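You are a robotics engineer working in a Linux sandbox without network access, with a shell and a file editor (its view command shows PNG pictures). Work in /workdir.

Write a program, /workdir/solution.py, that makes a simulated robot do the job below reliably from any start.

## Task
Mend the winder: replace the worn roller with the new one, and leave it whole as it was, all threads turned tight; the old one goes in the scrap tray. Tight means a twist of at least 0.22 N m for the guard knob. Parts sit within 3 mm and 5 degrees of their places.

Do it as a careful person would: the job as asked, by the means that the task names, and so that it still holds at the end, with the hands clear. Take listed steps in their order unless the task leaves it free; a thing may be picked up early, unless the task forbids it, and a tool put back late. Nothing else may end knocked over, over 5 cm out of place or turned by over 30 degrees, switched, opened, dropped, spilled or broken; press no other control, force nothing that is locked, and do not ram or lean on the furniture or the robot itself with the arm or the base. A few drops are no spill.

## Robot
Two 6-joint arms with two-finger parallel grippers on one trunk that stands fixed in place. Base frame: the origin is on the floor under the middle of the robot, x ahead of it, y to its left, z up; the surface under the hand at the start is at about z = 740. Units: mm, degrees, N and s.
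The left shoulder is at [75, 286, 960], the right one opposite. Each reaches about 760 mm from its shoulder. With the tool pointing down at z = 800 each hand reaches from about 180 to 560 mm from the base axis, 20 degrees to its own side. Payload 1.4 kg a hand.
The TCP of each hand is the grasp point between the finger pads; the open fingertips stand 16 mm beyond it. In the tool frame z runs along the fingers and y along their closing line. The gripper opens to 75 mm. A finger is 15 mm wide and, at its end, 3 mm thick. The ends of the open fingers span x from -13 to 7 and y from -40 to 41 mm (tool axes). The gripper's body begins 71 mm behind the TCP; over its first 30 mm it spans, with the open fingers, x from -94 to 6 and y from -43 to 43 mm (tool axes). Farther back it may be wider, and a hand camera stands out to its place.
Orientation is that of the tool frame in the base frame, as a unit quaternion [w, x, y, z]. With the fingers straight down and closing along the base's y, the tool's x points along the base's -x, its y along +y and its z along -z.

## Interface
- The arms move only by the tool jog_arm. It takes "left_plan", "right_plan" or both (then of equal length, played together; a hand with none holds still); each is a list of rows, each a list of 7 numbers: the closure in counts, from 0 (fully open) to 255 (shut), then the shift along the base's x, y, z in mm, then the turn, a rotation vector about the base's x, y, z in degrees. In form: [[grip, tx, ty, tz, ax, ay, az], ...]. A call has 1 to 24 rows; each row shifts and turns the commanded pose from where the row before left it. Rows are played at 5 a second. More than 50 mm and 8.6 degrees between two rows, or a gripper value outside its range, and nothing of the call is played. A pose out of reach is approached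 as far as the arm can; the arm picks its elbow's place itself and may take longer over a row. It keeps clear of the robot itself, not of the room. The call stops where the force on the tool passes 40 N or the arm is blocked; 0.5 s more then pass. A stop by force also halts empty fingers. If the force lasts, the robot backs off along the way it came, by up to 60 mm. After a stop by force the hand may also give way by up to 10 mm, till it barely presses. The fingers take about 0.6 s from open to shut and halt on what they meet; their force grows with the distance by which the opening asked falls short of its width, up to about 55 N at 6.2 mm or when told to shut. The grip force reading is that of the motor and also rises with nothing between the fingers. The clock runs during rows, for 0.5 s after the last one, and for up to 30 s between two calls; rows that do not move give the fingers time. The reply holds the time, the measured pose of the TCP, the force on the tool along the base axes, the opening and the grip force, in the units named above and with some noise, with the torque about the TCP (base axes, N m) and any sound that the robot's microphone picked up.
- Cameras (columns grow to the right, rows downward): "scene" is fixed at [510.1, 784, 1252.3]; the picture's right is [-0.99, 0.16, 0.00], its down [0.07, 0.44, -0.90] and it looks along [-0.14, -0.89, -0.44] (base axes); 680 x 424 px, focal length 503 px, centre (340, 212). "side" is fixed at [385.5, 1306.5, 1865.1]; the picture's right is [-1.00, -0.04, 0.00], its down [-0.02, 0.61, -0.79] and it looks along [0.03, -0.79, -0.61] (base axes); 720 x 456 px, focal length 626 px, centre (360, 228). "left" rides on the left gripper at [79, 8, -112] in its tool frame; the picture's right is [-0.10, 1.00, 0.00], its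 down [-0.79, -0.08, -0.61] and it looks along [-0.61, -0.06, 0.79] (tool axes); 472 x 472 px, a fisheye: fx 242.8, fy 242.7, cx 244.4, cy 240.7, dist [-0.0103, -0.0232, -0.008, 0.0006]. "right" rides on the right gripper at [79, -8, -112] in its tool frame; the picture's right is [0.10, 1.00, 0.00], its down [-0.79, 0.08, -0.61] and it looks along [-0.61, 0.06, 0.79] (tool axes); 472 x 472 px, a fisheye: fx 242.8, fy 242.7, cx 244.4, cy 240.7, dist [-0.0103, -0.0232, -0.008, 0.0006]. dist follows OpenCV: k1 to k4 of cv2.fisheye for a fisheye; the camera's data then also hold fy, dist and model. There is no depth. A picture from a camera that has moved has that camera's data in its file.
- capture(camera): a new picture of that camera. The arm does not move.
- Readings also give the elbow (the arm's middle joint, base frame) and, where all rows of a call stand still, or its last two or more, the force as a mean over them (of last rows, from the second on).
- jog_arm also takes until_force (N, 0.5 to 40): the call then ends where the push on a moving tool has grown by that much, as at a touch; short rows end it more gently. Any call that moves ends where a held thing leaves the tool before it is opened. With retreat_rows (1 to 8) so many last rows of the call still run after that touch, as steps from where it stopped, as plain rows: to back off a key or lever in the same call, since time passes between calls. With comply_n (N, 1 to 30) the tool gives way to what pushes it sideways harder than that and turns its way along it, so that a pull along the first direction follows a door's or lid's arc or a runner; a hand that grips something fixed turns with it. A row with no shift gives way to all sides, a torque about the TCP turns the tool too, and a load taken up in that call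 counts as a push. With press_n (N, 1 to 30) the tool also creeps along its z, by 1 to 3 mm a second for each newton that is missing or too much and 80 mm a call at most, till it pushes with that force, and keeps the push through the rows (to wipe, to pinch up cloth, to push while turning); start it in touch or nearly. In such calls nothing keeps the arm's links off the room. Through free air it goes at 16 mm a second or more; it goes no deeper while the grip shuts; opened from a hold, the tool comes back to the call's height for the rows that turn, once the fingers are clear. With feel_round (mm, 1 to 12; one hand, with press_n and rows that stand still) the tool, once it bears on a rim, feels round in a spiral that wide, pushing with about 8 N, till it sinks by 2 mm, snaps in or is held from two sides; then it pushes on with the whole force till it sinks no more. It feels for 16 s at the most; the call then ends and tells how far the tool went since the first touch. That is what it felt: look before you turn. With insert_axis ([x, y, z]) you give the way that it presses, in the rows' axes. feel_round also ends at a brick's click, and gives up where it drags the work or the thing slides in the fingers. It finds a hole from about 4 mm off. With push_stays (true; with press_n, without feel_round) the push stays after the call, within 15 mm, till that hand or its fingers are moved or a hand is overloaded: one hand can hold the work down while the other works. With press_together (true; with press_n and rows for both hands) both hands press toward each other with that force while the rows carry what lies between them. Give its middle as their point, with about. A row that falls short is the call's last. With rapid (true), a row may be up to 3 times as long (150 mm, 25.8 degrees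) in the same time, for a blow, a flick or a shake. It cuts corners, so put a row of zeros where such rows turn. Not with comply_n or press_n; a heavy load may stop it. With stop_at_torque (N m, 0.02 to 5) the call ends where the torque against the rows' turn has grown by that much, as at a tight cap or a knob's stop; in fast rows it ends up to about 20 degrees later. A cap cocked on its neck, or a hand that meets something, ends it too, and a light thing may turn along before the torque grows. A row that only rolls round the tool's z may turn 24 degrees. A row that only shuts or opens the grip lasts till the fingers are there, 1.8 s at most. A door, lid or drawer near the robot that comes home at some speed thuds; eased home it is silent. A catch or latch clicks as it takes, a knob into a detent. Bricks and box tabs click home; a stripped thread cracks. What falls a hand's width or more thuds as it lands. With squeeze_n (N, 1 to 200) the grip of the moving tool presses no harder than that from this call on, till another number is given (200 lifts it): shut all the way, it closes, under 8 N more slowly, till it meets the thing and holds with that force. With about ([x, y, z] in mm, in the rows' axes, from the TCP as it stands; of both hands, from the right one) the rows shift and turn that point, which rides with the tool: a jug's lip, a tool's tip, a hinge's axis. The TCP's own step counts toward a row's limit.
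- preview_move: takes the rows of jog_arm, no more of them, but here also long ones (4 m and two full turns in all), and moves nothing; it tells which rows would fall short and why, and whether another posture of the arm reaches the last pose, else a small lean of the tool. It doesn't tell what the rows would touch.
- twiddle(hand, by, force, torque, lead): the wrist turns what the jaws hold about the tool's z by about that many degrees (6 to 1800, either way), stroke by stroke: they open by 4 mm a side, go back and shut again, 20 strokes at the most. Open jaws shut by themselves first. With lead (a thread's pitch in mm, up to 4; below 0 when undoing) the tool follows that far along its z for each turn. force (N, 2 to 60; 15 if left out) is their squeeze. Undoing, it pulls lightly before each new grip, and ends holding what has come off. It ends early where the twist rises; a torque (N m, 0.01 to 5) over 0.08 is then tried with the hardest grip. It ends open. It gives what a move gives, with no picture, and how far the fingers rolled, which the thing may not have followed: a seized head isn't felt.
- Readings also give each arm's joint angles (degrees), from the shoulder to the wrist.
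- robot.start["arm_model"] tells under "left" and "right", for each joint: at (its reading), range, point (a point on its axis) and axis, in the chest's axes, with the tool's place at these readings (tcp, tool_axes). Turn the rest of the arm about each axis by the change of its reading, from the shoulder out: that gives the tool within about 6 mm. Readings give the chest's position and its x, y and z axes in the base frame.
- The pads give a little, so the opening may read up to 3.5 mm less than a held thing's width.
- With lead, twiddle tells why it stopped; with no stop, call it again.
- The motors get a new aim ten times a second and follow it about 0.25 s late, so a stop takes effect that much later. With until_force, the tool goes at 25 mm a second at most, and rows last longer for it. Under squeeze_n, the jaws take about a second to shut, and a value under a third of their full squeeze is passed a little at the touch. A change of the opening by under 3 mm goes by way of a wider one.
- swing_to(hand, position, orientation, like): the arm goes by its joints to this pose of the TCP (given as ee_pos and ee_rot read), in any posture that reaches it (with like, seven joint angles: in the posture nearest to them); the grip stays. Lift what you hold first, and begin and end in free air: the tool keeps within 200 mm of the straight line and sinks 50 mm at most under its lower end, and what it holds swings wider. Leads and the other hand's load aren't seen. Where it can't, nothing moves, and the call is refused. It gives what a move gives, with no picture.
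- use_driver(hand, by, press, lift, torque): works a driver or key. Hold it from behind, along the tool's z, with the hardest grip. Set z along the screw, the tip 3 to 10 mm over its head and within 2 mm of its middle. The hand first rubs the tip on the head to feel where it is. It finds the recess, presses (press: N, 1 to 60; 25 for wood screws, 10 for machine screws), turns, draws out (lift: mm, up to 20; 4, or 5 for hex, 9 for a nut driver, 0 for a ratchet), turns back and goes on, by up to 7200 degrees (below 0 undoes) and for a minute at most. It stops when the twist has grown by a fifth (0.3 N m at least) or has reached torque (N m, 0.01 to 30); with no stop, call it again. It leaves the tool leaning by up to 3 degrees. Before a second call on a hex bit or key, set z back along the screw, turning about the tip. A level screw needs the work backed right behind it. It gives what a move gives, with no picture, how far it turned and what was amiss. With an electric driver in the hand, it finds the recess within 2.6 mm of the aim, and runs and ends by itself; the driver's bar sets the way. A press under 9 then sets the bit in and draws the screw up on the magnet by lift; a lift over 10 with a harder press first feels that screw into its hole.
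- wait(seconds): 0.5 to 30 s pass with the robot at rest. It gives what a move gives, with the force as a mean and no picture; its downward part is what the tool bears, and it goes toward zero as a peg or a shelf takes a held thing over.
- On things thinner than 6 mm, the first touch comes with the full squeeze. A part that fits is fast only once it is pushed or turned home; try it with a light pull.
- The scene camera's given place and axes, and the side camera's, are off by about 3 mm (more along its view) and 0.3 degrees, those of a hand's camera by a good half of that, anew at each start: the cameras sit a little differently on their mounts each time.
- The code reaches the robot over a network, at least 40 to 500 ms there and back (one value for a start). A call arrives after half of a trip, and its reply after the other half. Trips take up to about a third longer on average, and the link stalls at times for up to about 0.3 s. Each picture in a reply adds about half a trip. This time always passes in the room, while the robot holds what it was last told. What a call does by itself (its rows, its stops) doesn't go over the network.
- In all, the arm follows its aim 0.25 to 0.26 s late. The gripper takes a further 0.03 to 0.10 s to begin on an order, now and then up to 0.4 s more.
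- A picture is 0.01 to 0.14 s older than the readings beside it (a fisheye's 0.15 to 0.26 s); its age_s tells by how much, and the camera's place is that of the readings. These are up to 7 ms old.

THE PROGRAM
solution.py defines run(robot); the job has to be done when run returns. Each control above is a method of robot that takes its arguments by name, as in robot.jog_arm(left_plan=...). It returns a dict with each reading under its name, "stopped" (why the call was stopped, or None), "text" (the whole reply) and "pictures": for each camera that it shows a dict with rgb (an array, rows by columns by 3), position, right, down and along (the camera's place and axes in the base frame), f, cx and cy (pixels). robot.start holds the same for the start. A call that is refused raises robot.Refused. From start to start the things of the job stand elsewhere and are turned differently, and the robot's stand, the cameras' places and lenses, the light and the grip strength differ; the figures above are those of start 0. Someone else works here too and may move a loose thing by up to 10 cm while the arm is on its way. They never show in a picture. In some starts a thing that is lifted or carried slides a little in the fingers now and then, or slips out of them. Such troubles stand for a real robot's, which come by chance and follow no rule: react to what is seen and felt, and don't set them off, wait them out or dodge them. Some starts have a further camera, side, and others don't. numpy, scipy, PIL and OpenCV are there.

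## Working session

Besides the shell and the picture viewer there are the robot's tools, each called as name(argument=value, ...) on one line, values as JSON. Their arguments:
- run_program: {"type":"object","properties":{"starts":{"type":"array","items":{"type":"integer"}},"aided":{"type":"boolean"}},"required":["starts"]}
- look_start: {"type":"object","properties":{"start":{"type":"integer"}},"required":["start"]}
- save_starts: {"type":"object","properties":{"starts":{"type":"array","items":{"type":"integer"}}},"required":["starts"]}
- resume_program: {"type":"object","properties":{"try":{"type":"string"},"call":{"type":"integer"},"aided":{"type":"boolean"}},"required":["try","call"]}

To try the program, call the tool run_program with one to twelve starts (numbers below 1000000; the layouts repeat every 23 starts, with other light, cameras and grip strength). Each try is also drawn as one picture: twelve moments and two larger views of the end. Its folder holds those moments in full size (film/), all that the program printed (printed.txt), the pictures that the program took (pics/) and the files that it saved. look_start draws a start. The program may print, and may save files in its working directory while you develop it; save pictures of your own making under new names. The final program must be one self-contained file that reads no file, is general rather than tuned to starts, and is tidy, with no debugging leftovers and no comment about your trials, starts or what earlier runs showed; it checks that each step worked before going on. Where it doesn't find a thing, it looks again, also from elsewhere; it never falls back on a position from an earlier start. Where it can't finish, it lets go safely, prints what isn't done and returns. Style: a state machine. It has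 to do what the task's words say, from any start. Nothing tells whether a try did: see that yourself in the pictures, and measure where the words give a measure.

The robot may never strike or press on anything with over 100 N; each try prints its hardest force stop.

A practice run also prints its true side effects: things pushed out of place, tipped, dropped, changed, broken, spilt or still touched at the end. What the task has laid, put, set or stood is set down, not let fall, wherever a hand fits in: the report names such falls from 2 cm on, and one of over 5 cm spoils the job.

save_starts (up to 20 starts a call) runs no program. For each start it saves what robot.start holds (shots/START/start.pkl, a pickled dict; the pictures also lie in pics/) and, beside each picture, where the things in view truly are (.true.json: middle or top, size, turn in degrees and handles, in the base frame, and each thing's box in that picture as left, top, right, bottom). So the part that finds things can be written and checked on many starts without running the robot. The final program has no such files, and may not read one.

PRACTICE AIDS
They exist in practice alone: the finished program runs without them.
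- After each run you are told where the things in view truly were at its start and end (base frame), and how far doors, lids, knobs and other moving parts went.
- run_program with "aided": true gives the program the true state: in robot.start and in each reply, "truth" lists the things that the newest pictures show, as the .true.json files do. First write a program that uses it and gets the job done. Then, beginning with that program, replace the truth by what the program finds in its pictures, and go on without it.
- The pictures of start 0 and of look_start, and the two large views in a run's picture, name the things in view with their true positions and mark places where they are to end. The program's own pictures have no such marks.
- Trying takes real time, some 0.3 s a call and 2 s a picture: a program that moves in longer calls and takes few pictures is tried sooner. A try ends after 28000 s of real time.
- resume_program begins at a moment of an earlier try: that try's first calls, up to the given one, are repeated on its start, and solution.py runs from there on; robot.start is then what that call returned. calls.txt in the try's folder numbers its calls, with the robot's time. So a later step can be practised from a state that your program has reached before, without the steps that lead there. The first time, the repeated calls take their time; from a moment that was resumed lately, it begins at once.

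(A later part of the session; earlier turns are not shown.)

```bash
cd /workdir && ls src tmp old && wc -l src/*.py && cat build.sh last.sh && cat src/a_head.py src/b_view.py
```

```text
old:
dev1.py
src1
src_018

src:
a_head.py
b_view.py
c_winder.py
d_arm.py
e_bench.py
f_job.py

tmp:
a.png
a1.py
a2.py
b.png
cam.py
dev.py
e1.py
e2.py
e3.py
e4.py
e5.py
e6.py
e7.py
empty.py
fit0.pkl
fr.npy
fr.py
fr2.py
g1.py
g2.py
g3.py
g4.py
kin.py
lg.py
lib.py
mont.py
o.png
o1.png
o2.png
pl.py
plot.py
r1.py
r2.py
r3.py
r4.py
r5.py
show.py
t1.py
t2.py
t3.py
tr.py
truths.py
wb.py
x.py
zoom.py
  111 src/a_head.py
  155 src/b_view.py
  194 src/c_winder.py
  323 src/d_arm.py
  273 src/e_bench.py
  250 src/f_job.py
 1306 total
#!/bin/bash
cd /workdir; cat src/[a-x]_*.py tmp/dev.py $1 > solution.py
#!/bin/bash
cd /workdir; for d in $(ls -d runs/* | tail -${1:-1}); do echo == $d; grep -v '^$' $d/printed.txt | cut -c1-${2:-400}; done
"""Mend the coil winder: swap the worn feed roller for the new one.

All places are in the winder's frame: the origin lies on the table midway between the two
roller pins, x points away from the robot, y towards the wire spool, z up. Units: mm, degrees.
"""
import copy

import cv2
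import numpy as np
from scipy.spatial.transform import Rotation

UP = np.array([0.0, 0.0, 1.0])
TABLE_HEIGHT = 740.0

# The winder's dimensions: boxes are (low corner, high corner).
PLATE_BOX = ((-70, -210, 0), (70, 190, 4))
BLOCK_BOX = ((-60, -100, 4), (60, 100, 40))
FITTINGS = (
    ((29, -166, 4), (56, -124, 71)),     # the mandrel's post
    ((-67, -150, 50), (30, -140, 60)),   # the mandrel
    ((-10, -65, 40), (10, -45, 93)),     # the knob's post and stud
    ((-27, -5, 40), (-18, 5, 87)),       # the roller's pin
    ((0, -22, 40), (45, 22, 87)),        # the idler with its collar
    ((-7, 48, 40), (7, 86, 63)),         # the wire guide
    ((-29, 105, 4), (29, 187, 88)),      # the spool
)
WORK_AREA = ((-230, -620, 0), (190, 450, 100))
PIN_TOP, STUD_TOP = 87.0, 93.0
THREAD_PITCH = 1.25


class Trouble(Exception):
    """A step that cannot be finished."""


# ---------------------------------------------------------------- geometry

def vec(*values):
    return np.array(values, float)


def norm(v):
    return float(np.linalg.norm(v))


def turn(rotvec):
    """The rotation matrix of a rotation vector in degrees."""
    return Rotation.from_rotvec(np.radians(rotvec)).as_matrix()


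def rotvec(matrix):
    return Rotation.from_matrix(matrix).as_rotvec(degrees=True)


def nearest_rotation(matrix):
    u, _, v = np.linalg.svd(matrix)
    return u @ v


class Pose:
    """A rigid placement: position p and axes R."""

    def __init__(self, p, R=None):
        self.p = np.array(p, float)
        self.R = np.eye(3) if R is None else R

    def __mul__(self, other):
        return Pose(self.at(other.p), self.R @ other.R)

    def at(self, points):
        return np.asarray(points, float) @ self.R.T + self.p

    def inverse(self):
        return Pose(-self.R.T @ self.p, self.R.T)

    def shifted(self, shift):
        return Pose(self.p + shift, self.R)

    def nudged(self, step):
        """Shifted by step[:3] and turned about its own origin by step[3:]."""
        return Pose(self.p + step[:3], turn(step[3:6]) @ self.R)

    def to(self, other):
        """The step that nudges this pose onto the other."""
        return np.r_[other.p - self.p, rotvec(other.R @ self.R.T)]


def pointing_down(position, yaw=0.0, lean=0.0):
    """The tool with its fingers down, turned by yaw, its tips swung away from its camera by lean."""
    return Pose(position, turn([0, 0, yaw]) @ turn([0, -lean, 0]) @ np.diag([-1.0, 1.0, -1.0]))


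def standing(position, yaw=0.0):
    return Pose(position, turn([0, 0, yaw]))


def tilt_of(pose):
    return float(np.degrees(np.arccos(np.clip(pose.R[2, 2], -1, 1))))


def yaw_of(pose):
    return float(np.degrees(np.arctan2(-pose.R[0, 1], pose.R[1, 1])))


def clearance(points, boxes):
    """The least distance from any of the points to any of the boxes; below 0 inside one."""
    boxes = np.array(boxes, float)
    beyond = np.maximum(boxes[:, 0] - points[:, None], points[:, None] - boxes[:, 1])
    return float((np.linalg.norm(np.maximum(beyond, 0), axis=2) + np.minimum(beyond.max(axis=2), 0)).min())


# ---------------------------------------------------------------- pictures

class View:
    """One picture with its camera. `told` is the camera's pose as read, `pose` the best estimate."""

    def __init__(self, picture):
        axes = np.array([picture["right"], picture["down"], picture["along"]], float).T
        self.told = self.pose = Pose(picture["position"], nearest_rotation(axes))
        self.focal = vec(picture["f"], picture.get("fy", picture["f"]))
        self.centre = vec(picture["cx"], picture["cy"])
        self.dist = np.array(picture["dist"], float) if "dist" in picture else None
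        self.rgb = np.array(picture["rgb"], np.float32, order="C")
        self.gain = self._balance()

    def _balance(self):
        """Channel gains that bring the beige table, which fills much of a picture, to one colour."""
        pixels = self.rgb[::3, ::3].reshape(-1, 3)
        r, g, b = pixels.T
        total = r + g + b + 1e-3
        beige = (total > 180) & (r < 245) & (abs(r - g) < 0.07 * total)
        beige &= (g - b > 0.035 * total) & (g - b < 0.17 * total)
        if beige.sum() < 200:
            return np.ones(3, np.float32)
        return (vec(160, 150, 118) / np.median(pixels[beige], axis=0)).astype(np.float32)

    def placed(self, pose):
        view = copy.copy(self)
        view.pose = pose
        return view

    def black_out(self, points):
        """Hide whatever lies within the outline of these points."""
        hull = cv2.convexHull(self.pixels(points).round().astype(np.int32))
        cv2.fillConvexPoly(self.rgb, hull, (0, 0, 0))
        cv2.polylines(self.rgb, [hull], True, (0, 0, 0), 5)

    def _stretch(self, angle):
        a2, k = angle * angle, self.dist
        return 1 + a2 * (k[0] + a2 * (k[1] + a2 * (k[2] + a2 * k[3])))

    def pixels(self, points):
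        c = (np.asarray(points, float) - self.pose.p) @ self.pose.R
        if self.dist is None:
            return self.centre + self.focal * c[..., :2] / np.maximum(c[..., 2:], 1e-3)
        radius = np.linalg.norm(c[..., :2], axis=-1, keepdims=True) + 1e-9
        angle = np.minimum(np.arctan2(radius, c[..., 2:]), 1.35)
        return self.centre + self.focal * c[..., :2] * angle * self._stretch(angle) / radius

    def rays(self, pixels):
        xy = (np.asarray(pixels, float) - self.centre) / self.focal
        radius = np.linalg.norm(xy, axis=-1, keepdims=True) + 1e-9
        angle = np.arctan(radius)
        if self.dist is not None:
            for _ in range(8):
                angle = np.minimum(radius / self._stretch(angle), 1.35)
        return np.concatenate([np.sin(angle) * xy / radius, np.cos(angle)], axis=-1) @ self.pose.R.T

    def on_level(self, pixels, z):
        rays = self.rays(pixels)
        return self.pose.p + rays * (z - self.pose.p[2]) / np.minimum(rays[..., 2:], -1e-3)

    def colours(self, pixels):
        """Balanced colours at a 2-D array of pixels; black outside the picture."""
        return cv2.remap(self.rgb, pixels.astype(np.float32), None, cv2.INTER_LINEAR) * self.gain

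    def plan(self, xs, ys, z):
        """The colours of the level z seen from above, rows along x and columns along y."""
        x, y = np.meshgrid(xs, ys, indexing="ij")
        return self.colours(self.pixels(np.stack([x, y, np.full(x.shape, float(z))], axis=-1)))


def shares(colours):
    total = colours.sum(axis=-1) + 1e-3
    return colours[..., 0] / total, colours[..., 1] / total, colours[..., 2] / total, total / 3


def is_green(colours):
    r, g, b, light = shares(colours)
    return (g - r > 0.09) & (g > b - 0.01) & (light > 12)


def is_yellow(colours):
    r, g, b, light = shares(colours)
    return (b < 0.17) & (g > 0.60 * r) & (g < r) & (light > 25)


def is_orange(colours):
    r, g, b, light = shares(colours)
    return (b < 0.16) & (g > 0.30 * r) & (g <= 0.60 * r) & (g - b > 0.09) & (light > 25)


def is_red(colours):
    r, g, b, light = shares(colours)
    return (g < 0.48 * r) & (g - b <= 0.09) & (light > 15)


def is_brown(colours):
    r, g, b, light = shares(colours)
    return (light > 15) & (light < 85) & (r - g > 0.035) & (g > 0.6 * r) & (g - b < 0.085)


def is_pale(colours):
    r, g, b, light = shares(colours)
    return (light > 90) & (abs(g - r) < 0.035) & (g - b < 0.052)


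def is_seen(colours):
    return colours.sum(axis=-1) > 30


def is_table(colours):
    r, g, b, light = shares(colours)
    return (light > 68) & (abs(g - r) < 0.06) & (g - b < 0.15)


def find_edges(view, outline, inside, outside, reach):
    """Look across a projected outline for the step from an `inside` to an `outside` colour.

    The outline holds points, their tangents and their outward directions. Returns the points that
    have such a step within `reach` pixels, the steps' pixels, and the outline's normals there.
    """
    points, tangent, away = outline
    here = view.pixels(points)
    along = view.pixels(points + 0.5 * tangent) - here
    normal = along[:, ::-1] * (1, -1) / (np.linalg.norm(along, axis=1, keepdims=True) + 1e-9)
    normal *= np.where(((view.pixels(points + 0.5 * away) - here) * normal).sum(axis=1) < 0, -1, 1)[:, None]
    half, pitch = 10, 0.25
    offsets = np.arange(-reach - half * pitch, reach + half * pitch + 0.01, pitch)
    profile = view.colours(here[:, None] + normal[:, None] * offsets[:, None])
    before, after = profile[:, :-2 * half], profile[:, 2 * half:]
    contrast = after - before
    contrast /= np.linalg.norm(contrast, axis=-1, keepdims=True) + 1e-3
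    slope = ((profile[:, half + 2:-half + 2] - profile[:, half - 2:-half - 2]) * contrast).sum(axis=-1)
    slope *= inside(before) & outside(after)
    best, rows = slope.argmax(axis=1), np.arange(len(points))
    window = profile[rows[:, None], best[:, None] + np.arange(2 * half + 1)]
    level = (window * contrast[rows, best][:, None]).sum(axis=-1)
    rise = np.clip(np.diff(level, axis=1)[:, half - 6:half + 6], 0, None) ** 2
    middle = (rise * np.arange(-5.5, 6)).sum(axis=1) / (rise.sum(axis=1) + 1e-6)
    found = offsets[best + half] + middle * pitch
    good = slope[rows, best] > 6
    return points[good], (here + normal * found[:, None])[good], normal[good]


def hidden(eye, points, boxes, margin=0.0):
    """Which points have one of the boxes between them and the eye."""
    sight = eye - points + 1e-9
    blocked = np.zeros(len(points), bool)
    for low, high in boxes:
        t0, t1 = (vec(*low) - margin - points) / sight, (vec(*high) + margin - points) / sight
        enter, leave = np.minimum(t0, t1).max(axis=1), np.maximum(t0, t1).min(axis=1)
        blocked |= (enter < leave) & (leave > 0) & (enter < 1)
    return blocked
```

```bash
cd /workdir && cat src/c_winder.py
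```

```text
def fit_edges(misfit_at, reaches, doubt, rough=0.35):
    """Find the step that lays a model's outline on a picture's edges.

    `misfit_at(step, reach)` looks for edges about the model moved by the step and returns a function
    that gives their distances in pixels for any step. `doubt` is the step's covariance beforehand.
    Returns the step, its covariance, and the number of edge points that agree with it.
    """
    size, prior = len(doubt), np.linalg.inv(doubt)
    step = np.zeros(size)
    for reach in reaches:
        misfit = misfit_at(step, reach)
        residual = misfit(step)
        if len(residual) < 8:
            return np.zeros(size), doubt, 0
        jacobian = np.stack([misfit(step + 0.01 * e) - residual for e in np.eye(size)], axis=1) / 0.01
        scale = max(rough, reach / 5)
        for _ in range(5):
            weight = 1 / (1 + (residual / scale) ** 2) / (2 * scale) ** 2
            information = jacobian.T @ (weight[:, None] * jacobian) + prior
            step = step - np.linalg.solve(information, jacobian.T @ (weight * residual) + prior @ step)
            residual = misfit(step)
    return step, np.linalg.inv(information), int((abs(residual) < 2 * rough).sum())


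def distances(view, points, pixels, normals):
    return ((view.pixels(points) - pixels) * normals).sum(axis=1)


# ---------------------------------------------------------------- shapes

class Wall:
    """An upright wall round a convex solid or a hole: points on its rim, and the ways that it faces."""

    def __init__(self, rim, away, foot, top):
        self.rim, self.away, self.foot, self.top = rim, away, foot, top

    @classmethod
    def round(cls, radius, foot, top, centre=(0, 0), hole=False):
        angles = np.linspace(0, 2 * np.pi, int(24 + 2 * radius), endpoint=False)
        spokes = np.c_[np.cos(angles), np.sin(angles), 0 * angles]
        return cls(vec(*centre, 0) + radius * spokes, -spokes if hole else spokes, foot, top)

    @classmethod
    def box(cls, low, high, spacing=3.0):
        corners = vec([low[0], low[1], 0], [high[0], low[1], 0], [high[0], high[1], 0], [low[0], high[1], 0])
        rim, away = [], []
        for a, b in zip(corners, np.roll(corners, -1, axis=0)):
            along = (b - a) / norm(b - a)
            steps = np.arange(3, norm(b - a) - 2.9, spacing)
            rim.append(a + np.outer(steps, along))
            away.append(np.tile(np.cross(along, UP), (len(steps), 1)))
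        return cls(np.vstack(rim), np.vstack(away), low[2], high[2])

    def outline(self, eye):
        """The wall's silhouette from the eye: points, their tangents and their outward directions."""
        facing = ((eye - self.rim) * self.away).sum(axis=1) > 0
        upper, lower = facing != (eye[2] > self.top), facing != (eye[2] < self.foot)
        away = np.vstack([self.away[upper], self.away[lower]])
        points = np.vstack([self.rim[upper] + self.top * UP, self.rim[lower] + self.foot * UP])
        return points, np.cross(UP, away), away

    def points(self):
        return np.vstack([self.rim + self.foot * UP, self.rim + self.top * UP])


class Part:
    """A loose thing. The origin of its frame lies under the place where it is gripped, level with its foot."""

    def __init__(self, name, colour, walls, seat=None, width=0.0, grip_height=0.0, weight=0.0, is_round=True, rough=0.4):
        self.name, self.colour, self.walls = name, colour, walls
        self.seat = None if seat is None else Pose(seat)
        self.width, self.grip_height, self.weight = width, grip_height, weight
        self.is_round, self.rough = is_round, rough
        self.points = np.vstack([walls[0].points(), np.zeros(3), grip_height * UP])
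        self.middle = walls[0].points().mean(axis=0)

    def outline(self, eye):
        return [np.vstack(column) for column in zip(*(wall.outline(eye) for wall in self.walls))]

    def box(self, place):
        points = place.at(self.points)
        return points.min(axis=0), points.max(axis=0)

    def grasp(self, place, lean):
        """The tool's pose for gripping the part where it stands."""
        return place * pointing_down([0, 0, self.grip_height], lean=lean)


PLATE = Wall.box(*PLATE_BOX)
ROLLER_WALLS = [Wall.round(22, 0, 24), Wall.round(11, 24, 24, hole=True)]
GUARD_WALLS = [Wall.box((-38, -78, 0), (38, 22, 3))] + [
    Wall.round(5.6, 0.8, 3, centre, hole=True) for centre in ((-22.5, -6), (0, -61))]

KNOB = Part("guard knob", is_red, [Wall.round(16.3, 14, 26)], (0, -55, 85), 32.6, 21, rough=0.9)
GUARD = Part("guard", is_yellow, GUARD_WALLS, (0, 6, 81), 35.5, 23, weight=2.0, is_round=False)
COLLAR = Part("collar", is_pale, [Wall.round(10, 0, 14)], (-22.5, 0, 67), 18.7, 19.5)
WORN_ROLLER = Part("worn roller", is_brown, ROLLER_WALLS[:1], (-22.5, 0, 43), 43.2, 21, rough=0.7)
NEW_ROLLER = Part("new roller", is_orange, ROLLER_WALLS, (-22.5, 0, 43), 43.2, 21)
TRAY = Part("scrap tray", is_red, [Wall.box((-75, -55, 0), (75, 55, 28), 5.0)], is_round=False, rough=0.7)
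TRAY_FLOOR = 4.0


# ---------------------------------------------------------------- finding things

def spot_winder(view):
    """The winder's rough pose in the base frame, from its green plate; None if it is not in view."""
    pitch = 5.0
    xs, ys = np.arange(0, 900, pitch), np.arange(-750, 750, pitch)
    colours = view.placed(view.told).plan(xs, ys, TABLE_HEIGHT + 15)
    evidence = (1.0 * is_green(colours) + 0.5 * is_yellow(colours) - 0.7 * is_table(colours)).astype(np.float32)
    grid = np.stack(np.meshgrid(*[np.arange(-250, 251, pitch)] * 2, indexing="ij"), axis=-1)
    best = (0.25, None)
    for yaw in range(-60, 61, 3):
        local = grid @ turn([0, 0, yaw])[:2, :2]
        beyond = np.maximum(PLATE_BOX[0][:2] - local, local - PLATE_BOX[1][:2]).max(axis=-1)
        shape = ((beyond < 0) - 0.6 * ((beyond > 0) & (beyond < 30))).astype(np.float32)
        score = cv2.filter2D(evidence, -1, shape / (beyond < 0).sum(), borderType=cv2.BORDER_CONSTANT)
        i, j = np.unravel_index(score.argmax(), score.shape)
        if score[i, j] > best[0]:
            best = (score[i, j], standing([xs[i], ys[j], TABLE_HEIGHT], yaw))
    return best[1]


def plate_edges(view, reach):
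    outline = PLATE.outline(view.pose.p)
    in_sight = ~hidden(view.pose.p, outline[0], (BLOCK_BOX,) + FITTINGS, 1.5)
    return find_edges(view, [column[in_sight] for column in outline], is_green, is_table, reach)


def fit_part(view, part, place, spread, reaches=(8, 4, 2, 2)):
    """Move a part's place, by about `spread` at most, onto its outline in a picture.

    Returns the better place, and the share of the outline in view that agrees with it.
    """
    def seen_from(step):
        return view.placed(place.nudged(step).inverse() * view.pose)

    def misfit_at(step, reach):
        local = seen_from(step)
        edges = find_edges(local, part.outline(local.pose.p), part.colour,
                           lambda colours: is_seen(colours) & ~part.colour(colours), reach)
        return lambda trial: distances(seen_from(trial), *edges)

    step, _, agreeing = fit_edges(misfit_at, reaches, np.diag(np.square(spread) + 1e-4), part.rough)
    local = seen_from(step)
    in_view = is_seen(local.colours(local.pixels(part.outline(local.pose.p)[0])[None]))
    return place.nudged(step), agreeing / max(in_view.sum(), 0.5 * in_view.size)


def fit_standing(view, part, place):
    return fit_part(view, part, place, vec(10, 10, 0, 0, 0, 0 if part.is_round else 10))


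def ground_under(point):
    """The height of the table, the plate or the block under a point."""
    return max([0.0] + [high[2] for low, high in (PLATE_BOX, BLOCK_BOX)
                        if low[0] < point[0] < high[0] and low[1] < point[1] < high[1]])


def patches(view, part):
    """The pixels of each patch of the part's colour."""
    mask = cv2.morphologyEx(part.colour(view.rgb * view.gain).astype(np.uint8), cv2.MORPH_OPEN, np.ones((2, 2)))
    contours, _ = cv2.findContours(mask, cv2.RETR_EXTERNAL, cv2.CHAIN_APPROX_NONE)
    return [contour[:, 0].astype(float) for contour in contours if cv2.contourArea(contour) > 40]


def guess_places(view, part):
    """The places at which the part would make one of the picture's patches of its colour."""
    size = np.sort(np.ptp(part.points[:, :2], axis=0))
    for pixels in patches(view, part):
        for level in (BLOCK_BOX[1][2], PLATE_BOX[1][2], 0.0):
            points = view.on_level(pixels, level + part.middle[2])
            centre, sides, angle = cv2.minAreaRect(points[:, :2].astype(np.float32))
            if ground_under(centre) >= level:
                break
        middle = vec(*centre, level + part.middle[2])
        sized = (np.sort(sides) > 0.6 * size).all() and (np.sort(sides) < 1.2 * size + 45).all()
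        if not sized or clearance(middle[None], [WORK_AREA]) > 0 or hidden(view.pose.p, middle[None], FITTINGS)[0]:
            continue
        for yaw in [0] if part.is_round else angle + np.arange(0, 360, 90):
            yield standing(middle, yaw) * Pose(-part.middle)


def spot_part(view, part, expected=None):
    """Where the part stands in this picture, or None."""
    if expected is not None:
        place, share = fit_standing(view, part, expected)
        if share > 0.6:
            return place
    fits = [fit_standing(view, part, place) for place in guess_places(view, part)]
    place, share = max(fits, key=lambda fit: fit[1], default=(None, 0))
    return place if share > 0.45 else None
```

```bash
cd /workdir && cat src/d_arm.py
```

```text
# ---------------------------------------------------------------- the arms

JOINTS = [0, 1, 3, 4, 5, 6]
EASY_POSTURE = vec(20, 35, 80, 55, 90, 0)
FULL_OPENING = 75.0
SHOULDER = np.eye(6)[1]
STAND_BOX = vec((-500, -600, -900), (168, 600, -105))    # from the chest
STIFFNESS = vec(1.4, 1.4, 1.4, 0.4, 0.4, 0.15)           # N m per degree
LAG = vec(0.58, 0.25, 0.6, 1.0, 0.9, 0.9)                # degrees by which friction holds a joint back,
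LAG_PER_LEVER = vec(0, 3.9, 2.0, 0, 0, 0)                # and how that grows per metre of lever
LOCAL_DOUBT = vec(1.3, 1.3, 1.3, 0.35, 0.35, 0.2)


def grid_points(xs, ys, zs):
    return np.stack(np.meshgrid(xs, ys, zs), axis=-1).reshape(-1, 3).astype(float)


def finger_points(opening, side):
    """Points on one wedge-shaped finger, in the tool frame."""
    back, out, depth = grid_points(np.linspace(0, 1, 6), (0, 1), np.arange(0, 73, 9)).T
    thickness = np.interp(depth, (0, 36, 72), (3, 13, 34)) * (1 - 0.5 * back)
    return np.c_[5 - back * (18 + 1.1 * depth), side * (opening / 2 + out * thickness), 16 - depth]


def palm_points(opening):
    return grid_points(np.linspace(-94, 4, 6), np.linspace(-1, 1, 7) * (opening / 2 + 30), (-58, -85))


def hand_points(opening):
    wrist = grid_points((-80, -45, -10), (-35, 0, 35), (-115, -150, -190))
    stalk = grid_points((10, 25, 40), (-12, 12), (-106,))
    camera = grid_points((62, 79, 96), (-24, 0, 24), (-96, -128))
    return np.vstack([finger_points(opening, -1), finger_points(opening, 1), palm_points(opening), wrist, stalk, camera])


OPEN_HAND = hand_points(60)


def eased(count):
    """Fractions of a way that start and end slowly."""
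    even = np.arange(1, count + 1) / count
    return 0.2 * even + 0.8 * even ** 2 * (3 - 2 * even)


class Chain:
    """The kinematics of one arm, in the base frame."""

    def __init__(self, model, chest):
        self.zero = np.array(model["at"], float)[JOINTS]
        self.limits = np.array(model["range"], float)[JOINTS]
        self.points = np.array(model["point"], float)[JOINTS] + chest
        axes = np.array(model["axis"], float)[JOINTS]
        self.axes = axes / np.linalg.norm(axes, axis=1, keepdims=True)
        self.tool = Pose(model["tcp"] + chest, nearest_rotation(np.array(model["tool_axes"], float).T))

    def forward(self, q):
        """The tool's pose at the joint angles q, and its Jacobian per degree."""
        link, axes, points = Pose(np.zeros(3)), [], []
        for R, axis, point in zip(turn(self.axes * (q - self.zero)[:, None]), self.axes, self.points):
            axes.append(link.R @ axis)
            points.append(link.at(point))
            link = link * Pose(point - R @ point, R)
        tool = link * self.tool
        return tool, np.vstack([np.radians(np.cross(axes, tool.p - np.array(points))).T, np.array(axes).T])

    def pose(self, q):
        return self.forward(q)[0]

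    def levers(self, q):
        """How far the tool rises with each joint, in metres per radian."""
        return np.degrees(self.forward(q)[1][2]) / 1000

    def solve(self, pose, q):
        """The joint angles near q that give this pose, or None."""
        for _ in range(25):
            tool, jacobian = self.forward(q)
            error = tool.to(pose)
            if abs(error).max() < 0.005:
                return q
            step = np.linalg.solve(jacobian.T @ jacobian + 1e-3 * np.eye(6), jacobian.T @ error)
            q = q + step * min(1.0, 25 / abs(step).max())
        return None

    def margin(self, q):
        return float(np.minimum(q - self.limits[:, 0], self.limits[:, 1] - q).min())


class Arm:
    """One arm: where it truly is in the winder's frame, and moves that allow for its joints' friction."""

    def __init__(self, robot, hand):
        start = robot.start
        self.robot, self.hand = robot, hand
        chest = np.array(start["chest position"], float)
        self.chain, self.stand = Chain(start["arm_model"][hand], chest), STAND_BOX + chest
        self.mount = Pose(start[hand + "_ee_pos"], self.chain.tool.R).inverse() * View(start["pictures"][hand]).told
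        self.lag, self.sag = LAG, np.zeros(6)
        self.grip = 0
        self.part = self.held = None
        self._take(start)
        self.rest()
        self.last_seen = self.aim
        self.refer_to(Pose(TABLE_HEIGHT * UP))

    def _take(self, reply):
        hand = self.hand
        self.reply = reply
        self.q = np.array(reply[hand + "_joint angles"], float)[JOINTS]
        tool, jacobian = self.chain.forward(self.q)
        reach = jacobian[:3]
        self.q += reach.T @ np.linalg.solve(reach @ reach.T + 4 * np.eye(3), reply[hand + "_ee_pos"] - tool.p)
        self.gap = reply[hand + "_finger_gap"]
        self.twist = reply[hand + "_moment"][2]
        return reply

    # -- readings and truth

    def refer_to(self, winder):
        """Take the winder to stand about here in the base frame, and forget what pictures have shown."""
        self.winder = winder
        self.errors = np.zeros(16)
        self.doubt = np.diag(np.r_[1, 1, 1, 4, 2, 2, 40, 40, 8, 4, LOCAL_DOUBT] ** 2)

    def base(self, errors=None):
        """The arm's base frame as seen from the winder."""
        errors = self.errors if errors is None else errors
        return standing(errors[6:9], errors[9]) * self.winder.inverse()

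    def _true_pose(self, q, errors):
        """Errors: the joints' offsets (6), the base's shift and turn (4), and a local rest (6)."""
        return (self.base(errors) * self.chain.pose(q + errors[:6])).nudged(errors[10:])

    def pose_at(self, q):
        return self._true_pose(q, self.errors)

    @property
    def pose(self):
        return self.pose_at(self.q)

    def joints_for(self, pose, near=EASY_POSTURE):
        """The joint readings at which the tool truly is at this pose, or None."""
        target = self.base().inverse() * pose.nudged(-self.errors[10:])
        q = self.chain.solve(target, near + self.errors[:6])
        return None if q is None else q - self.errors[:6]

    def margin_at(self, pose):
        """How many degrees the arm has to spare at this pose, to its limits and its stand; below 0 out of reach."""
        q = self.joints_for(pose)
        if q is None:
            return -90.0
        return min(self.chain.margin(q) - 8, clearance(self.chain.pose(q).at(OPEN_HAND), [self.stand]) / 2 - 5)

    def capture(self):
        """A new picture, with the hand itself blacked out."""
        view = View(self.robot.capture(camera=self.hand)["pictures"][self.hand])
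        view.pose = self.mount
        for side in (-1, 1):
            finger = finger_points(self.gap, side)
            view.black_out(finger[finger[:, 2] > -21])
            view.black_out(finger[finger[:, 2] < -19])
        view.black_out(np.vstack([palm_points(self.gap), grid_points((-10,), (-45, 45), (-200,))]))
        return view

    def locate(self, view):
        """Correct the readings by the plate's edges in a new picture. Returns how many edge points agree."""
        here = self.chain.pose(self.q)
        moved = self.last_seen.to(here)
        kept = 0.95 * np.exp(-norm(moved[:3]) / 200 - norm(moved[3:]) / 90)
        fading = np.r_[np.ones(10), np.full(6, kept)]
        self.last_seen = here
        self.errors = self.errors * fading
        self.doubt = self.doubt * np.outer(fading, fading)
        self.doubt[10:, 10:] += np.diag(LOCAL_DOUBT ** 2 * (1 - kept ** 2))
        pose = self.pose
        effect = np.stack([pose.to(self._true_pose(self.q, self.errors + 0.01 * e)) for e in np.eye(16)], axis=1) / 0.01
        before = effect @ self.doubt @ effect.T

        def misfit_at(step, reach):
            edges = plate_edges(view.placed(pose.nudged(step) * self.mount), reach)
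            return lambda trial: distances(view.placed(pose.nudged(trial) * self.mount), *edges)

        reaches = (22, 14, 8, 4, 2, 2) if np.trace(before[:3, :3]) > 40 else (8, 4, 2, 2)
        step, after, agreeing = fit_edges(misfit_at, reaches, before)
        if agreeing >= 40:
            gain = self.doubt @ effect.T @ np.linalg.inv(before)
            self.errors = self.errors + gain @ step
            self.errors[10:] += self.pose.to(pose.nudged(step))
            self.doubt = self.doubt - gain @ (before - after) @ gain.T
        view.pose = self.pose * self.mount
        return agreeing

    def look(self):
        view = self.capture()
        self.locate(view)
        return view

    # -- moves

    def play(self, path, **options):
        """Command a list of joint angles, one a row, allowing for the weight in the hand."""
        offset = self.sag + (self.part.weight if self.part else 0) * self.chain.levers(path[-1]) / STIFFNESS
        poses = [self.chain.pose(q + offset) for q in path]
        longest = 3 if options.get("rapid") else 1
        while poses:
            rows = []
            while poses and len(rows) < 24:
                step = self.aim.to(poses[0])
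                size = max(norm(step[:3]) / 48, norm(step[3:]) / 8.4) / longest
                if size > 1:
                    step /= np.ceil(size)
                else:
                    poses.pop(0)
                rows.append([self.grip, *step])
                self.aim = self.aim.nudged(step)
            reply = self._take(self.robot.jog_arm(**{self.hand + "_plan": rows}, **options))
            if reply["stopped"] or "out of reach" in reply["text"]:
                self.rest()
                raise Trouble(f"the {self.hand} arm was stopped: {reply['stopped'] or 'out of reach'}")

    def rest(self):
        """Aim at where the arm is, after a call that has left the aim unknown."""
        reply = self.reply
        position, orientation = reply[self.hand + "_ee_pos"], reply[self.hand + "_ee_rot"]
        self._take(self.robot.swing_to(hand=self.hand, position=position, orientation=orientation,
                                       like=reply[self.hand + "_joint angles"]))
        self.aim = Pose(position, Rotation.from_quat(np.roll(orientation, -1)).as_matrix())

    def lag_at(self, q):
        return self.lag + LAG_PER_LEVER * abs(self.chain.levers(q))

    def follow(self, path, relax=True, free=False, **options):
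        """Run through the joint angles, leading each joint by its friction.

        After a move through `free` air, learn from how far short the joints have stopped.
        """
        path = np.array([self.q] + list(path))
        steps = np.diff(path, axis=0)
        ways = np.clip(steps / np.clip(0.1 * abs(steps).max(axis=0), 0.03, 0.1), -1, 1)
        leads = ways * [self.lag_at(q) for q in path[1:]]
        rows = [path[0] + 0.8 * leads[0], *(path[1:] + leads), path[-1] + leads[-1]]
        self.play(rows + [path[-1]] * relax, **options)
        if free:
            self._learn(path[-1], np.trunc(ways[-1]) * (ways[-1] * (path[-1] - path[0]) > 0.5))

    def _learn(self, wanted, ways):
        miss = np.clip(wanted - self.q, -0.6, 0.6) * abs(ways)
        self.lag = np.clip(self.lag + 0.2 * miss * ways, LAG - 0.5, LAG + 0.5)
        self.sag = np.clip(self.sag + 0.15 * miss, -1, 1)

    def through(self, poses, **options):
        path = [self.q]
        for pose in poses:
            path.append(self.joints_for(pose, path[-1]))
            if path[-1] is None or self.chain.margin(path[-1]) < 3:
                raise Trouble(f"the {self.hand} arm cannot reach {poses[-1].p.round()}")
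        self.follow(path[1:], **options)

    def line(self, pose, speed=60.0, **options):
        """Go straight to the pose."""
        start = self.pose
        step = start.to(pose)
        count = int(np.ceil(1.4 * max(norm(step[:3]) * 5 / speed, norm(step[3:]) / 7.5))) + 1
        self.through([start.nudged(step * part) for part in eased(count)], **options)

    def swing(self, q):
        """Go through free air to these joint angles."""
        before, step = self.q, self.pose.to(self.pose_at(q))
        count = int(np.ceil(1.4 * max(norm(step[:3]) / 30, abs(q - before).max() / 7.5))) + 1
        self.follow([before + (q - before) * part for part in eased(count)], free=True)

    def effects(self):
        """How the tool shifts and turns per degree of each joint."""
        jacobian, axes = self.chain.forward(self.q)[1], self.base().R
        return np.vstack([axes @ jacobian[:3], axes @ jacobian[3:]])

    def arc(self):
        """The tool's shift per millimetre of rise if only the shoulder moves."""
        shift = self.effects()[:3] @ SHOULDER
        return shift / shift[2]

    def dip(self, height):
        """Sink to this height by the shoulder alone, so that no other joint's friction leads the tool astray."""
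        self._nudge(SHOULDER * min(0, height - self.pose.p[2]) / (self.effects()[2] @ SHOULDER))

    def trim(self, pose, above=0.0, within=0.7, height=2.5, lean=1.2, tries=10):
        """Close in, with as few joints as will do, on the place `above` a pose from which a dip leads to it."""
        onto_arc = np.eye(6)
        onto_arc[:2, 2] = -self.arc()[:2]
        weight = onto_arc / vec(within, within, height, lean, lean, lean)[:, None]
        pose = pose.shifted(above * self.arc())
        for _ in range(tries):
            error = weight @ self.pose.to(pose)
            if max(norm(error[:2]), abs(error[2]), norm(error[3:])) < 1:
                return
            effects, scatter = weight @ self.effects(), 0.2 * self.lag_at(self.q)
            best = (np.inf, None)
            for choice in range(1, 64):
                used = np.array([choice >> j & 1 for j in range(6)], bool)
                step = np.zeros(6)
                step[used] = np.linalg.lstsq(effects[:, used], error, rcond=None)[0]
                cost = np.sum((error - effects @ step) ** 2) + np.sum((effects * scatter * used) ** 2)
                if cost < best[0]:
                    best = (cost, step)
            goal = self.q + best[1]
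            self._nudge(best[1])
            self._learn(goal, np.sign(best[1]))

    def _nudge(self, step):
        start, lead = self.q, self.lag_at(self.q) * np.sign(step)
        self.play([start + 0.7 * lead, *(start + lead + part * step for part in (0.33, 0.67, 1, 1)), start + step])

    def _work_fingers(self, grip, **options):
        self.grip = grip
        self._take(self.robot.jog_arm(**{self.hand + "_plan": [[grip, 0, 0, 0, 0, 0, 0]] * 2}, **options))

    def open(self, opening):
        self.part = self.held = None
        self._work_fingers(int(np.clip(round(255 * (1 - opening / FULL_OPENING)), 0, 255)))

    def shut(self, squeeze):
        self._work_fingers(255, squeeze_n=squeeze)
```

```bash
cd /workdir && cat src/e_bench.py
```

```text
# ---------------------------------------------------------------- handling parts

HOVER = 45.0
SQUEEZE = 30.0
LEANS = range(0, 41, 5)
TABLE_BOX = ((-1000, -1000, -50), (1000, 1000, 0))
STRIP_X = -130.0                                   # the middle of the free table before the winder
LOOKOUTS = ((-110, -60, 0), (-90, -300, 0), (40, -90, 80), (30, -340, 50), (-90, 110, 20))   # x, y, yaw
LOOKOUT_HEIGHT = 175.0
SLIDE = vec(3, 0.5, 3, 0.3, 5, 0.3)                # how a part can shift between the pads, in the tool's axes


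def within_reach(arm, pose):
    """The pose with the fingers swung outwards as far as the arm needs to get there."""
    outwards = pose.p - arm.base().at(arm.chain.points[0])
    axis = np.cross(outwards, UP) / norm(outwards[:2])
    for angle in range(0, 50, 4):
        leaning = Pose(pose.p, turn(axis * angle) @ pose.R)
        if arm.margin_at(leaning) >= 0:
            return leaning
    raise Trouble(f"the {arm.hand} arm cannot reach {pose.p.round()}")


def opening_for(part):
    return part.width + 17


class Bench:
    """Both arms and where the loose parts are: finding, picking up, carrying and setting down."""

    def __init__(self, robot):
        self.right, self.left = Arm(robot, "right"), Arm(robot, "left")
        self.places = {part: part.seat for part in (KNOB, GUARD, COLLAR, WORN_ROLLER)}

    def is_seated(self, part):
        return part in self.places and self.places[part] is part.seat

    def obstacles(self, *left_out):
        loose = [part.box(place) for part, place in self.places.items() if part not in left_out]
        return [TABLE_BOX, PLATE_BOX, BLOCK_BOX, *FITTINGS, *loose]

    # -- getting about

    def travel(self, arm, goal):
        """Go to the goal, as low as is clear of everything on the way."""
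        start, boxes = arm.pose, self.obstacles()
        shape = hand_points(arm.gap)
        if arm.part:
            shape = np.vstack([shape, arm.held.at(arm.part.points)])
        for height in np.arange(min(start.p[2], goal.p[2]), 300, 15):
            ends = [pose.shifted(UP * max(0, height - pose.p[2])) for pose in (start, goal)]
            first = arm.q if height <= start.p[2] else arm.joints_for(within_reach(arm, ends[0]))
            second = arm.joints_for(within_reach(arm, ends[1]))
            way = first + np.outer(np.linspace(0, 1, 16), second - first)
            if all(clearance(arm.pose_at(q).at(shape), boxes) > 12 for q in way):
                break
        if height > start.p[2]:
            arm.swing(first)
        arm.swing(second)
        if height > goal.p[2]:
            arm.swing(arm.joints_for(within_reach(arm, goal)))

    def go_to_lookout(self, arm, lookout):
        x, y, yaw = lookout
        side = 1 if arm is self.right else -1
        self.travel(arm, pointing_down([x, side * y, LOOKOUT_HEIGHT], side * yaw, 10))

    def park(self, arm):
        """Out to the arm's own side, where it is not in the other's way."""
        side = -1 if arm is self.right else 1
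        self.travel(arm, arm.base() * pointing_down([300, side * 380, TABLE_HEIGHT + 220], lean=10))

    def lift(self, arm, height):
        """Raise the tool straight up to this height at least."""
        goal = Pose([*arm.pose.p[:2], height], arm.pose.R)
        for _ in range(3):
            if arm.pose.p[2] < height - 5:
                arm.line(within_reach(arm, goal), speed=40)

    # -- looking

    def see(self, part, view):
        """Note where the part is, if this picture shows it."""
        place = spot_part(view, part, self.places.get(part))
        if place is not None:
            self.places[part] = place
        return place is not None

    def find(self, arm, part):
        if self.see(part, arm.look()):
            return
        for lookout in LOOKOUTS:
            try:
                self.go_to_lookout(arm, lookout)
            except Trouble:
                continue
            if self.see(part, arm.look()):
                return
        self.places.pop(part, None)
        raise Trouble(f"the {part.name} is nowhere to be seen")

    def check_hold(self, arm):
        """Make sure that the part is still held, and see whether it has slid. Returns the picture."""
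        part = arm.part
        if abs(arm.gap - part.width) > 4:
            arm.part = None
            raise Trouble(f"the {part.name} has slipped out of the fingers")
        view = arm.look()
        held, share = fit_part(view.placed(arm.mount), part, arm.held, SLIDE)
        slid = arm.held.to(held)
        print("   hold", part.name, round(share, 2), slid)
        if share > 0.5 and (norm(slid[:3]) > 2.5 or norm(slid[3:]) > 4):
            arm.held = held
        return view

    # -- choosing

    def best_grasp(self, arm, part, place, leans, any_yaw=True):
        """The part's place, turned to the side from which it is best gripped, and the tool's lean."""
        side = 1 if arm is self.right else -1
        yaws = side * np.arange(-75, 121, 15) if any_yaw else [yaw_of(place)]
        shape = hand_points(opening_for(part))
        boxes = [box for box in self.obstacles(part, TRAY) if box[1][2] > place.p[2] + 5]
        best = (np.inf, None, None)
        for cost, yaw, lean in sorted((0.15 * abs(lean) + 0.03 * abs(yaw), yaw, lean) for yaw in yaws for lean in leans):
            if cost > best[0]:
                break
            grasp = part.grasp(standing(place.p, yaw), lean)
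            hand = grasp.at(shape)
            room = np.inf if place is part.seat else clearance(hand, boxes)
            margin = min(arm.margin_at(grasp), arm.margin_at(grasp.shifted(HOVER * UP))) if room > 0 else -1
            behind = (hand[:, 0] - 0.45 * hand[:, 2]).max()   # how far the hand stands out towards the leaflet
            cost += max(0, 6 - margin) + max(0, 15 - room) + 0.3 * max(0, behind - 85)
            if margin >= 0 and cost < best[0]:
                best = (cost, standing(place.p, yaw), lean)
        if best[1] is None:
            raise Trouble(f"the {arm.hand} hand cannot get at {place.p.round()} for the {part.name}")
        return best[1:]

    def free_spot(self, view, part, wish):
        """A bare place for the part on the table before the winder, near y = wish."""
        others = [other.box(place) for other, place in self.places.items() if other is not part]
        best = (np.inf, None)
        for y in np.arange(-380, 200, 10):
            place = Pose([STRIP_X, y, 0])
            low, high = part.box(place)
            colours = view.plan(np.arange(low[0] - 8, high[0] + 8, 3), np.arange(low[1] - 15, high[1] + 15, 3), 0)
            cluttered = np.mean(is_seen(colours) & ~is_table(colours))
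            room = clearance(place.at(part.points) * (1, 1, 0), others)
            cost = abs(y - wish) + 3 * max(0, 65 - room) + 1000 * cluttered
            if room > 25 and cost < best[0]:
                best = (cost, place)
        if best[1] is None:
            raise Trouble(f"there is no room for the {part.name}")
        return best[1]

    # -- picking up and setting down

    def hover_over(self, arm, part, leans):
        """Bring the open hand over the part, wherever that is by then. Returns how to grip it."""
        seated = self.is_seated(part)
        arm.open(opening_for(part))
        if part not in self.places:
            self.find(arm, part)
        for _ in range(4):
            place, lean = self.best_grasp(arm, part, self.places[part], leans, part.is_round and not seated)
            self.travel(arm, part.grasp(place, lean).shifted(HOVER * UP))
            if seated:
                arm.look()
            else:
                self.find(arm, part)
            if norm(arm.pose.p - HOVER * UP - part.grasp(self.places[part], lean).p) < 15:
                return yaw_of(place), lean
        raise Trouble(f"the {part.name} does not stay where it was seen")

    def pick_up(self, arm, part, leans=LEANS):
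        yaw, lean = self.hover_over(arm, part, leans)
        seated = self.is_seated(part)

        def place():
            return standing(self.places[part].p, yaw) if part.is_round else self.places[part]

        arm.line(part.grasp(place(), lean).shifted(6 * arm.arc()), free=True)
        view = arm.look()
        if not seated and not self.see(part, view):
            raise Trouble(f"the {part.name} is not between the fingers")
        arm.trim(part.grasp(place(), lean), above=6, within=2, height=3.5, lean=1.5, tries=5)
        arm.dip(part.grasp(place(), lean).p[2])
        arm.shut(SQUEEZE)
        stood = place()
        del self.places[part]
        if abs(arm.gap - part.width) > 3:
            raise Trouble(f"the fingers have missed the {part.name}")
        measured, share = fit_standing(arm.look(), part, stood)
        print("   grasp", part.name, round(share, 2), stood.to(measured), "lean", lean, "yaw", yaw, "gap", arm.gap)
        arm.part, arm.held = part, arm.pose.inverse() * (measured if share > 0.5 else stood)
        clear = STUD_TOP + 15 - stood.p[2] if seated else 30
        self.lift(arm, arm.pose.p[2] + clear)
        self.check_hold(arm)

    def tool_for(self, arm, place):
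        """The tool's pose that has the held part at this place."""
        return place * arm.held.inverse()

    def set_down(self, arm, place):
        part = arm.part
        lean = np.degrees(np.arctan2(-arm.held.R[0, 2], -arm.held.R[2, 2]))
        place, _ = self.best_grasp(arm, part, place, [lean], part.is_round)
        self.travel(arm, self.tool_for(arm, place).shifted(35 * UP))
        self.check_hold(arm)
        arm.line(self.tool_for(arm, place).shifted(7 * UP))
        self.lower(arm, place)
        self.release(arm)

    def lower(self, arm, place):
        """Ease the held part down till it rests on something, which is to be at about this place's level."""
        for _ in range(3):
            goal = arm.pose.shifted(-(max(0, (arm.pose * arm.held).p[2] - place.p[2]) + 7) * UP)
            arm.line(goal, speed=15)
            if arm.pose.p[2] > goal.p[2] + 3.5:
                break
        arm.play([arm.q])
        print("   lowered", _, (arm.pose * arm.held).p - place.p)
        if (arm.pose * arm.held).p[2] - place.p[2] > 14:
            raise Trouble(f"the {arm.part.name} does not go all the way down")

    def release(self, arm):
        part, place = arm.part, arm.pose * arm.held
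        level = TRAY_FLOOR if TRAY in self.places and clearance(place.p[None] + 10 * UP, [TRAY.box(self.places[TRAY])]) < 0 else ground_under(place.p)
        self.places[part] = standing([*place.p[:2], level], yaw_of(place))
        arm.open(opening_for(part))
        self.lift(arm, arm.pose.p[2] + HOVER)

    def lay_aside(self, arm, wish):
        """Set the held part down on the table before the winder."""
        self.set_down(arm, self.free_spot(self.check_hold(arm), arm.part, wish))

    def leans_for_seat(self, part):
        """The leans with which the right hand can bring a part down onto its pins."""
        places = (part.seat, Pose([*part.seat.p[:2], STUD_TOP + 20]))
        margins = {lean: min(self.right.margin_at(part.grasp(place, lean)) for place in places) for lean in LEANS}
        return [lean for lean in LEANS if margins[lean] >= min(3, max(margins.values()))]

    def thread_on(self, part, entry):
        """Lower the held part over its pins, whose tops are at the height `entry`, and leave it seated."""
        arm = self.right

        def at(height, offset=(0, 0)):
            return self.tool_for(arm, Pose([*(part.seat.p[:2] + offset), height]))

        def height():
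            return (arm.pose * arm.held).p[2]

        self.travel(arm, at(entry + 18))
        for offset in ((0, 0), (0, 0), (1.5, 0), (-1.5, 0), (0, 1.5), (0, -1.5), (3, 0), (-3, 0)):
            self.check_hold(arm)
            arm.line(at(entry + 4, offset), speed=30)
            arm.look()
            ok = arm.trim(at(entry + 3, offset), height=1.5)
            print("   over", ok, (arm.pose * arm.held).p)
            arm.line(at(max(entry - 12, part.seat.p[2]), offset), speed=15)
            print("   in", (arm.pose * arm.held).p, arm.reply["right_ft_force"])
            if height() < max(entry - 7, part.seat.p[2] + 3):
                arm.line(at(part.seat.p[2]), speed=25)
                print("   down", (arm.pose * arm.held).p, arm.reply["right_ft_force"])
                self.lower(arm, part.seat)
                self.release(arm)
                self.places[part] = part.seat
                return
            arm.line(at(entry + 10), speed=30)
        raise Trouble(f"the {part.name} does not go over its pin")
```

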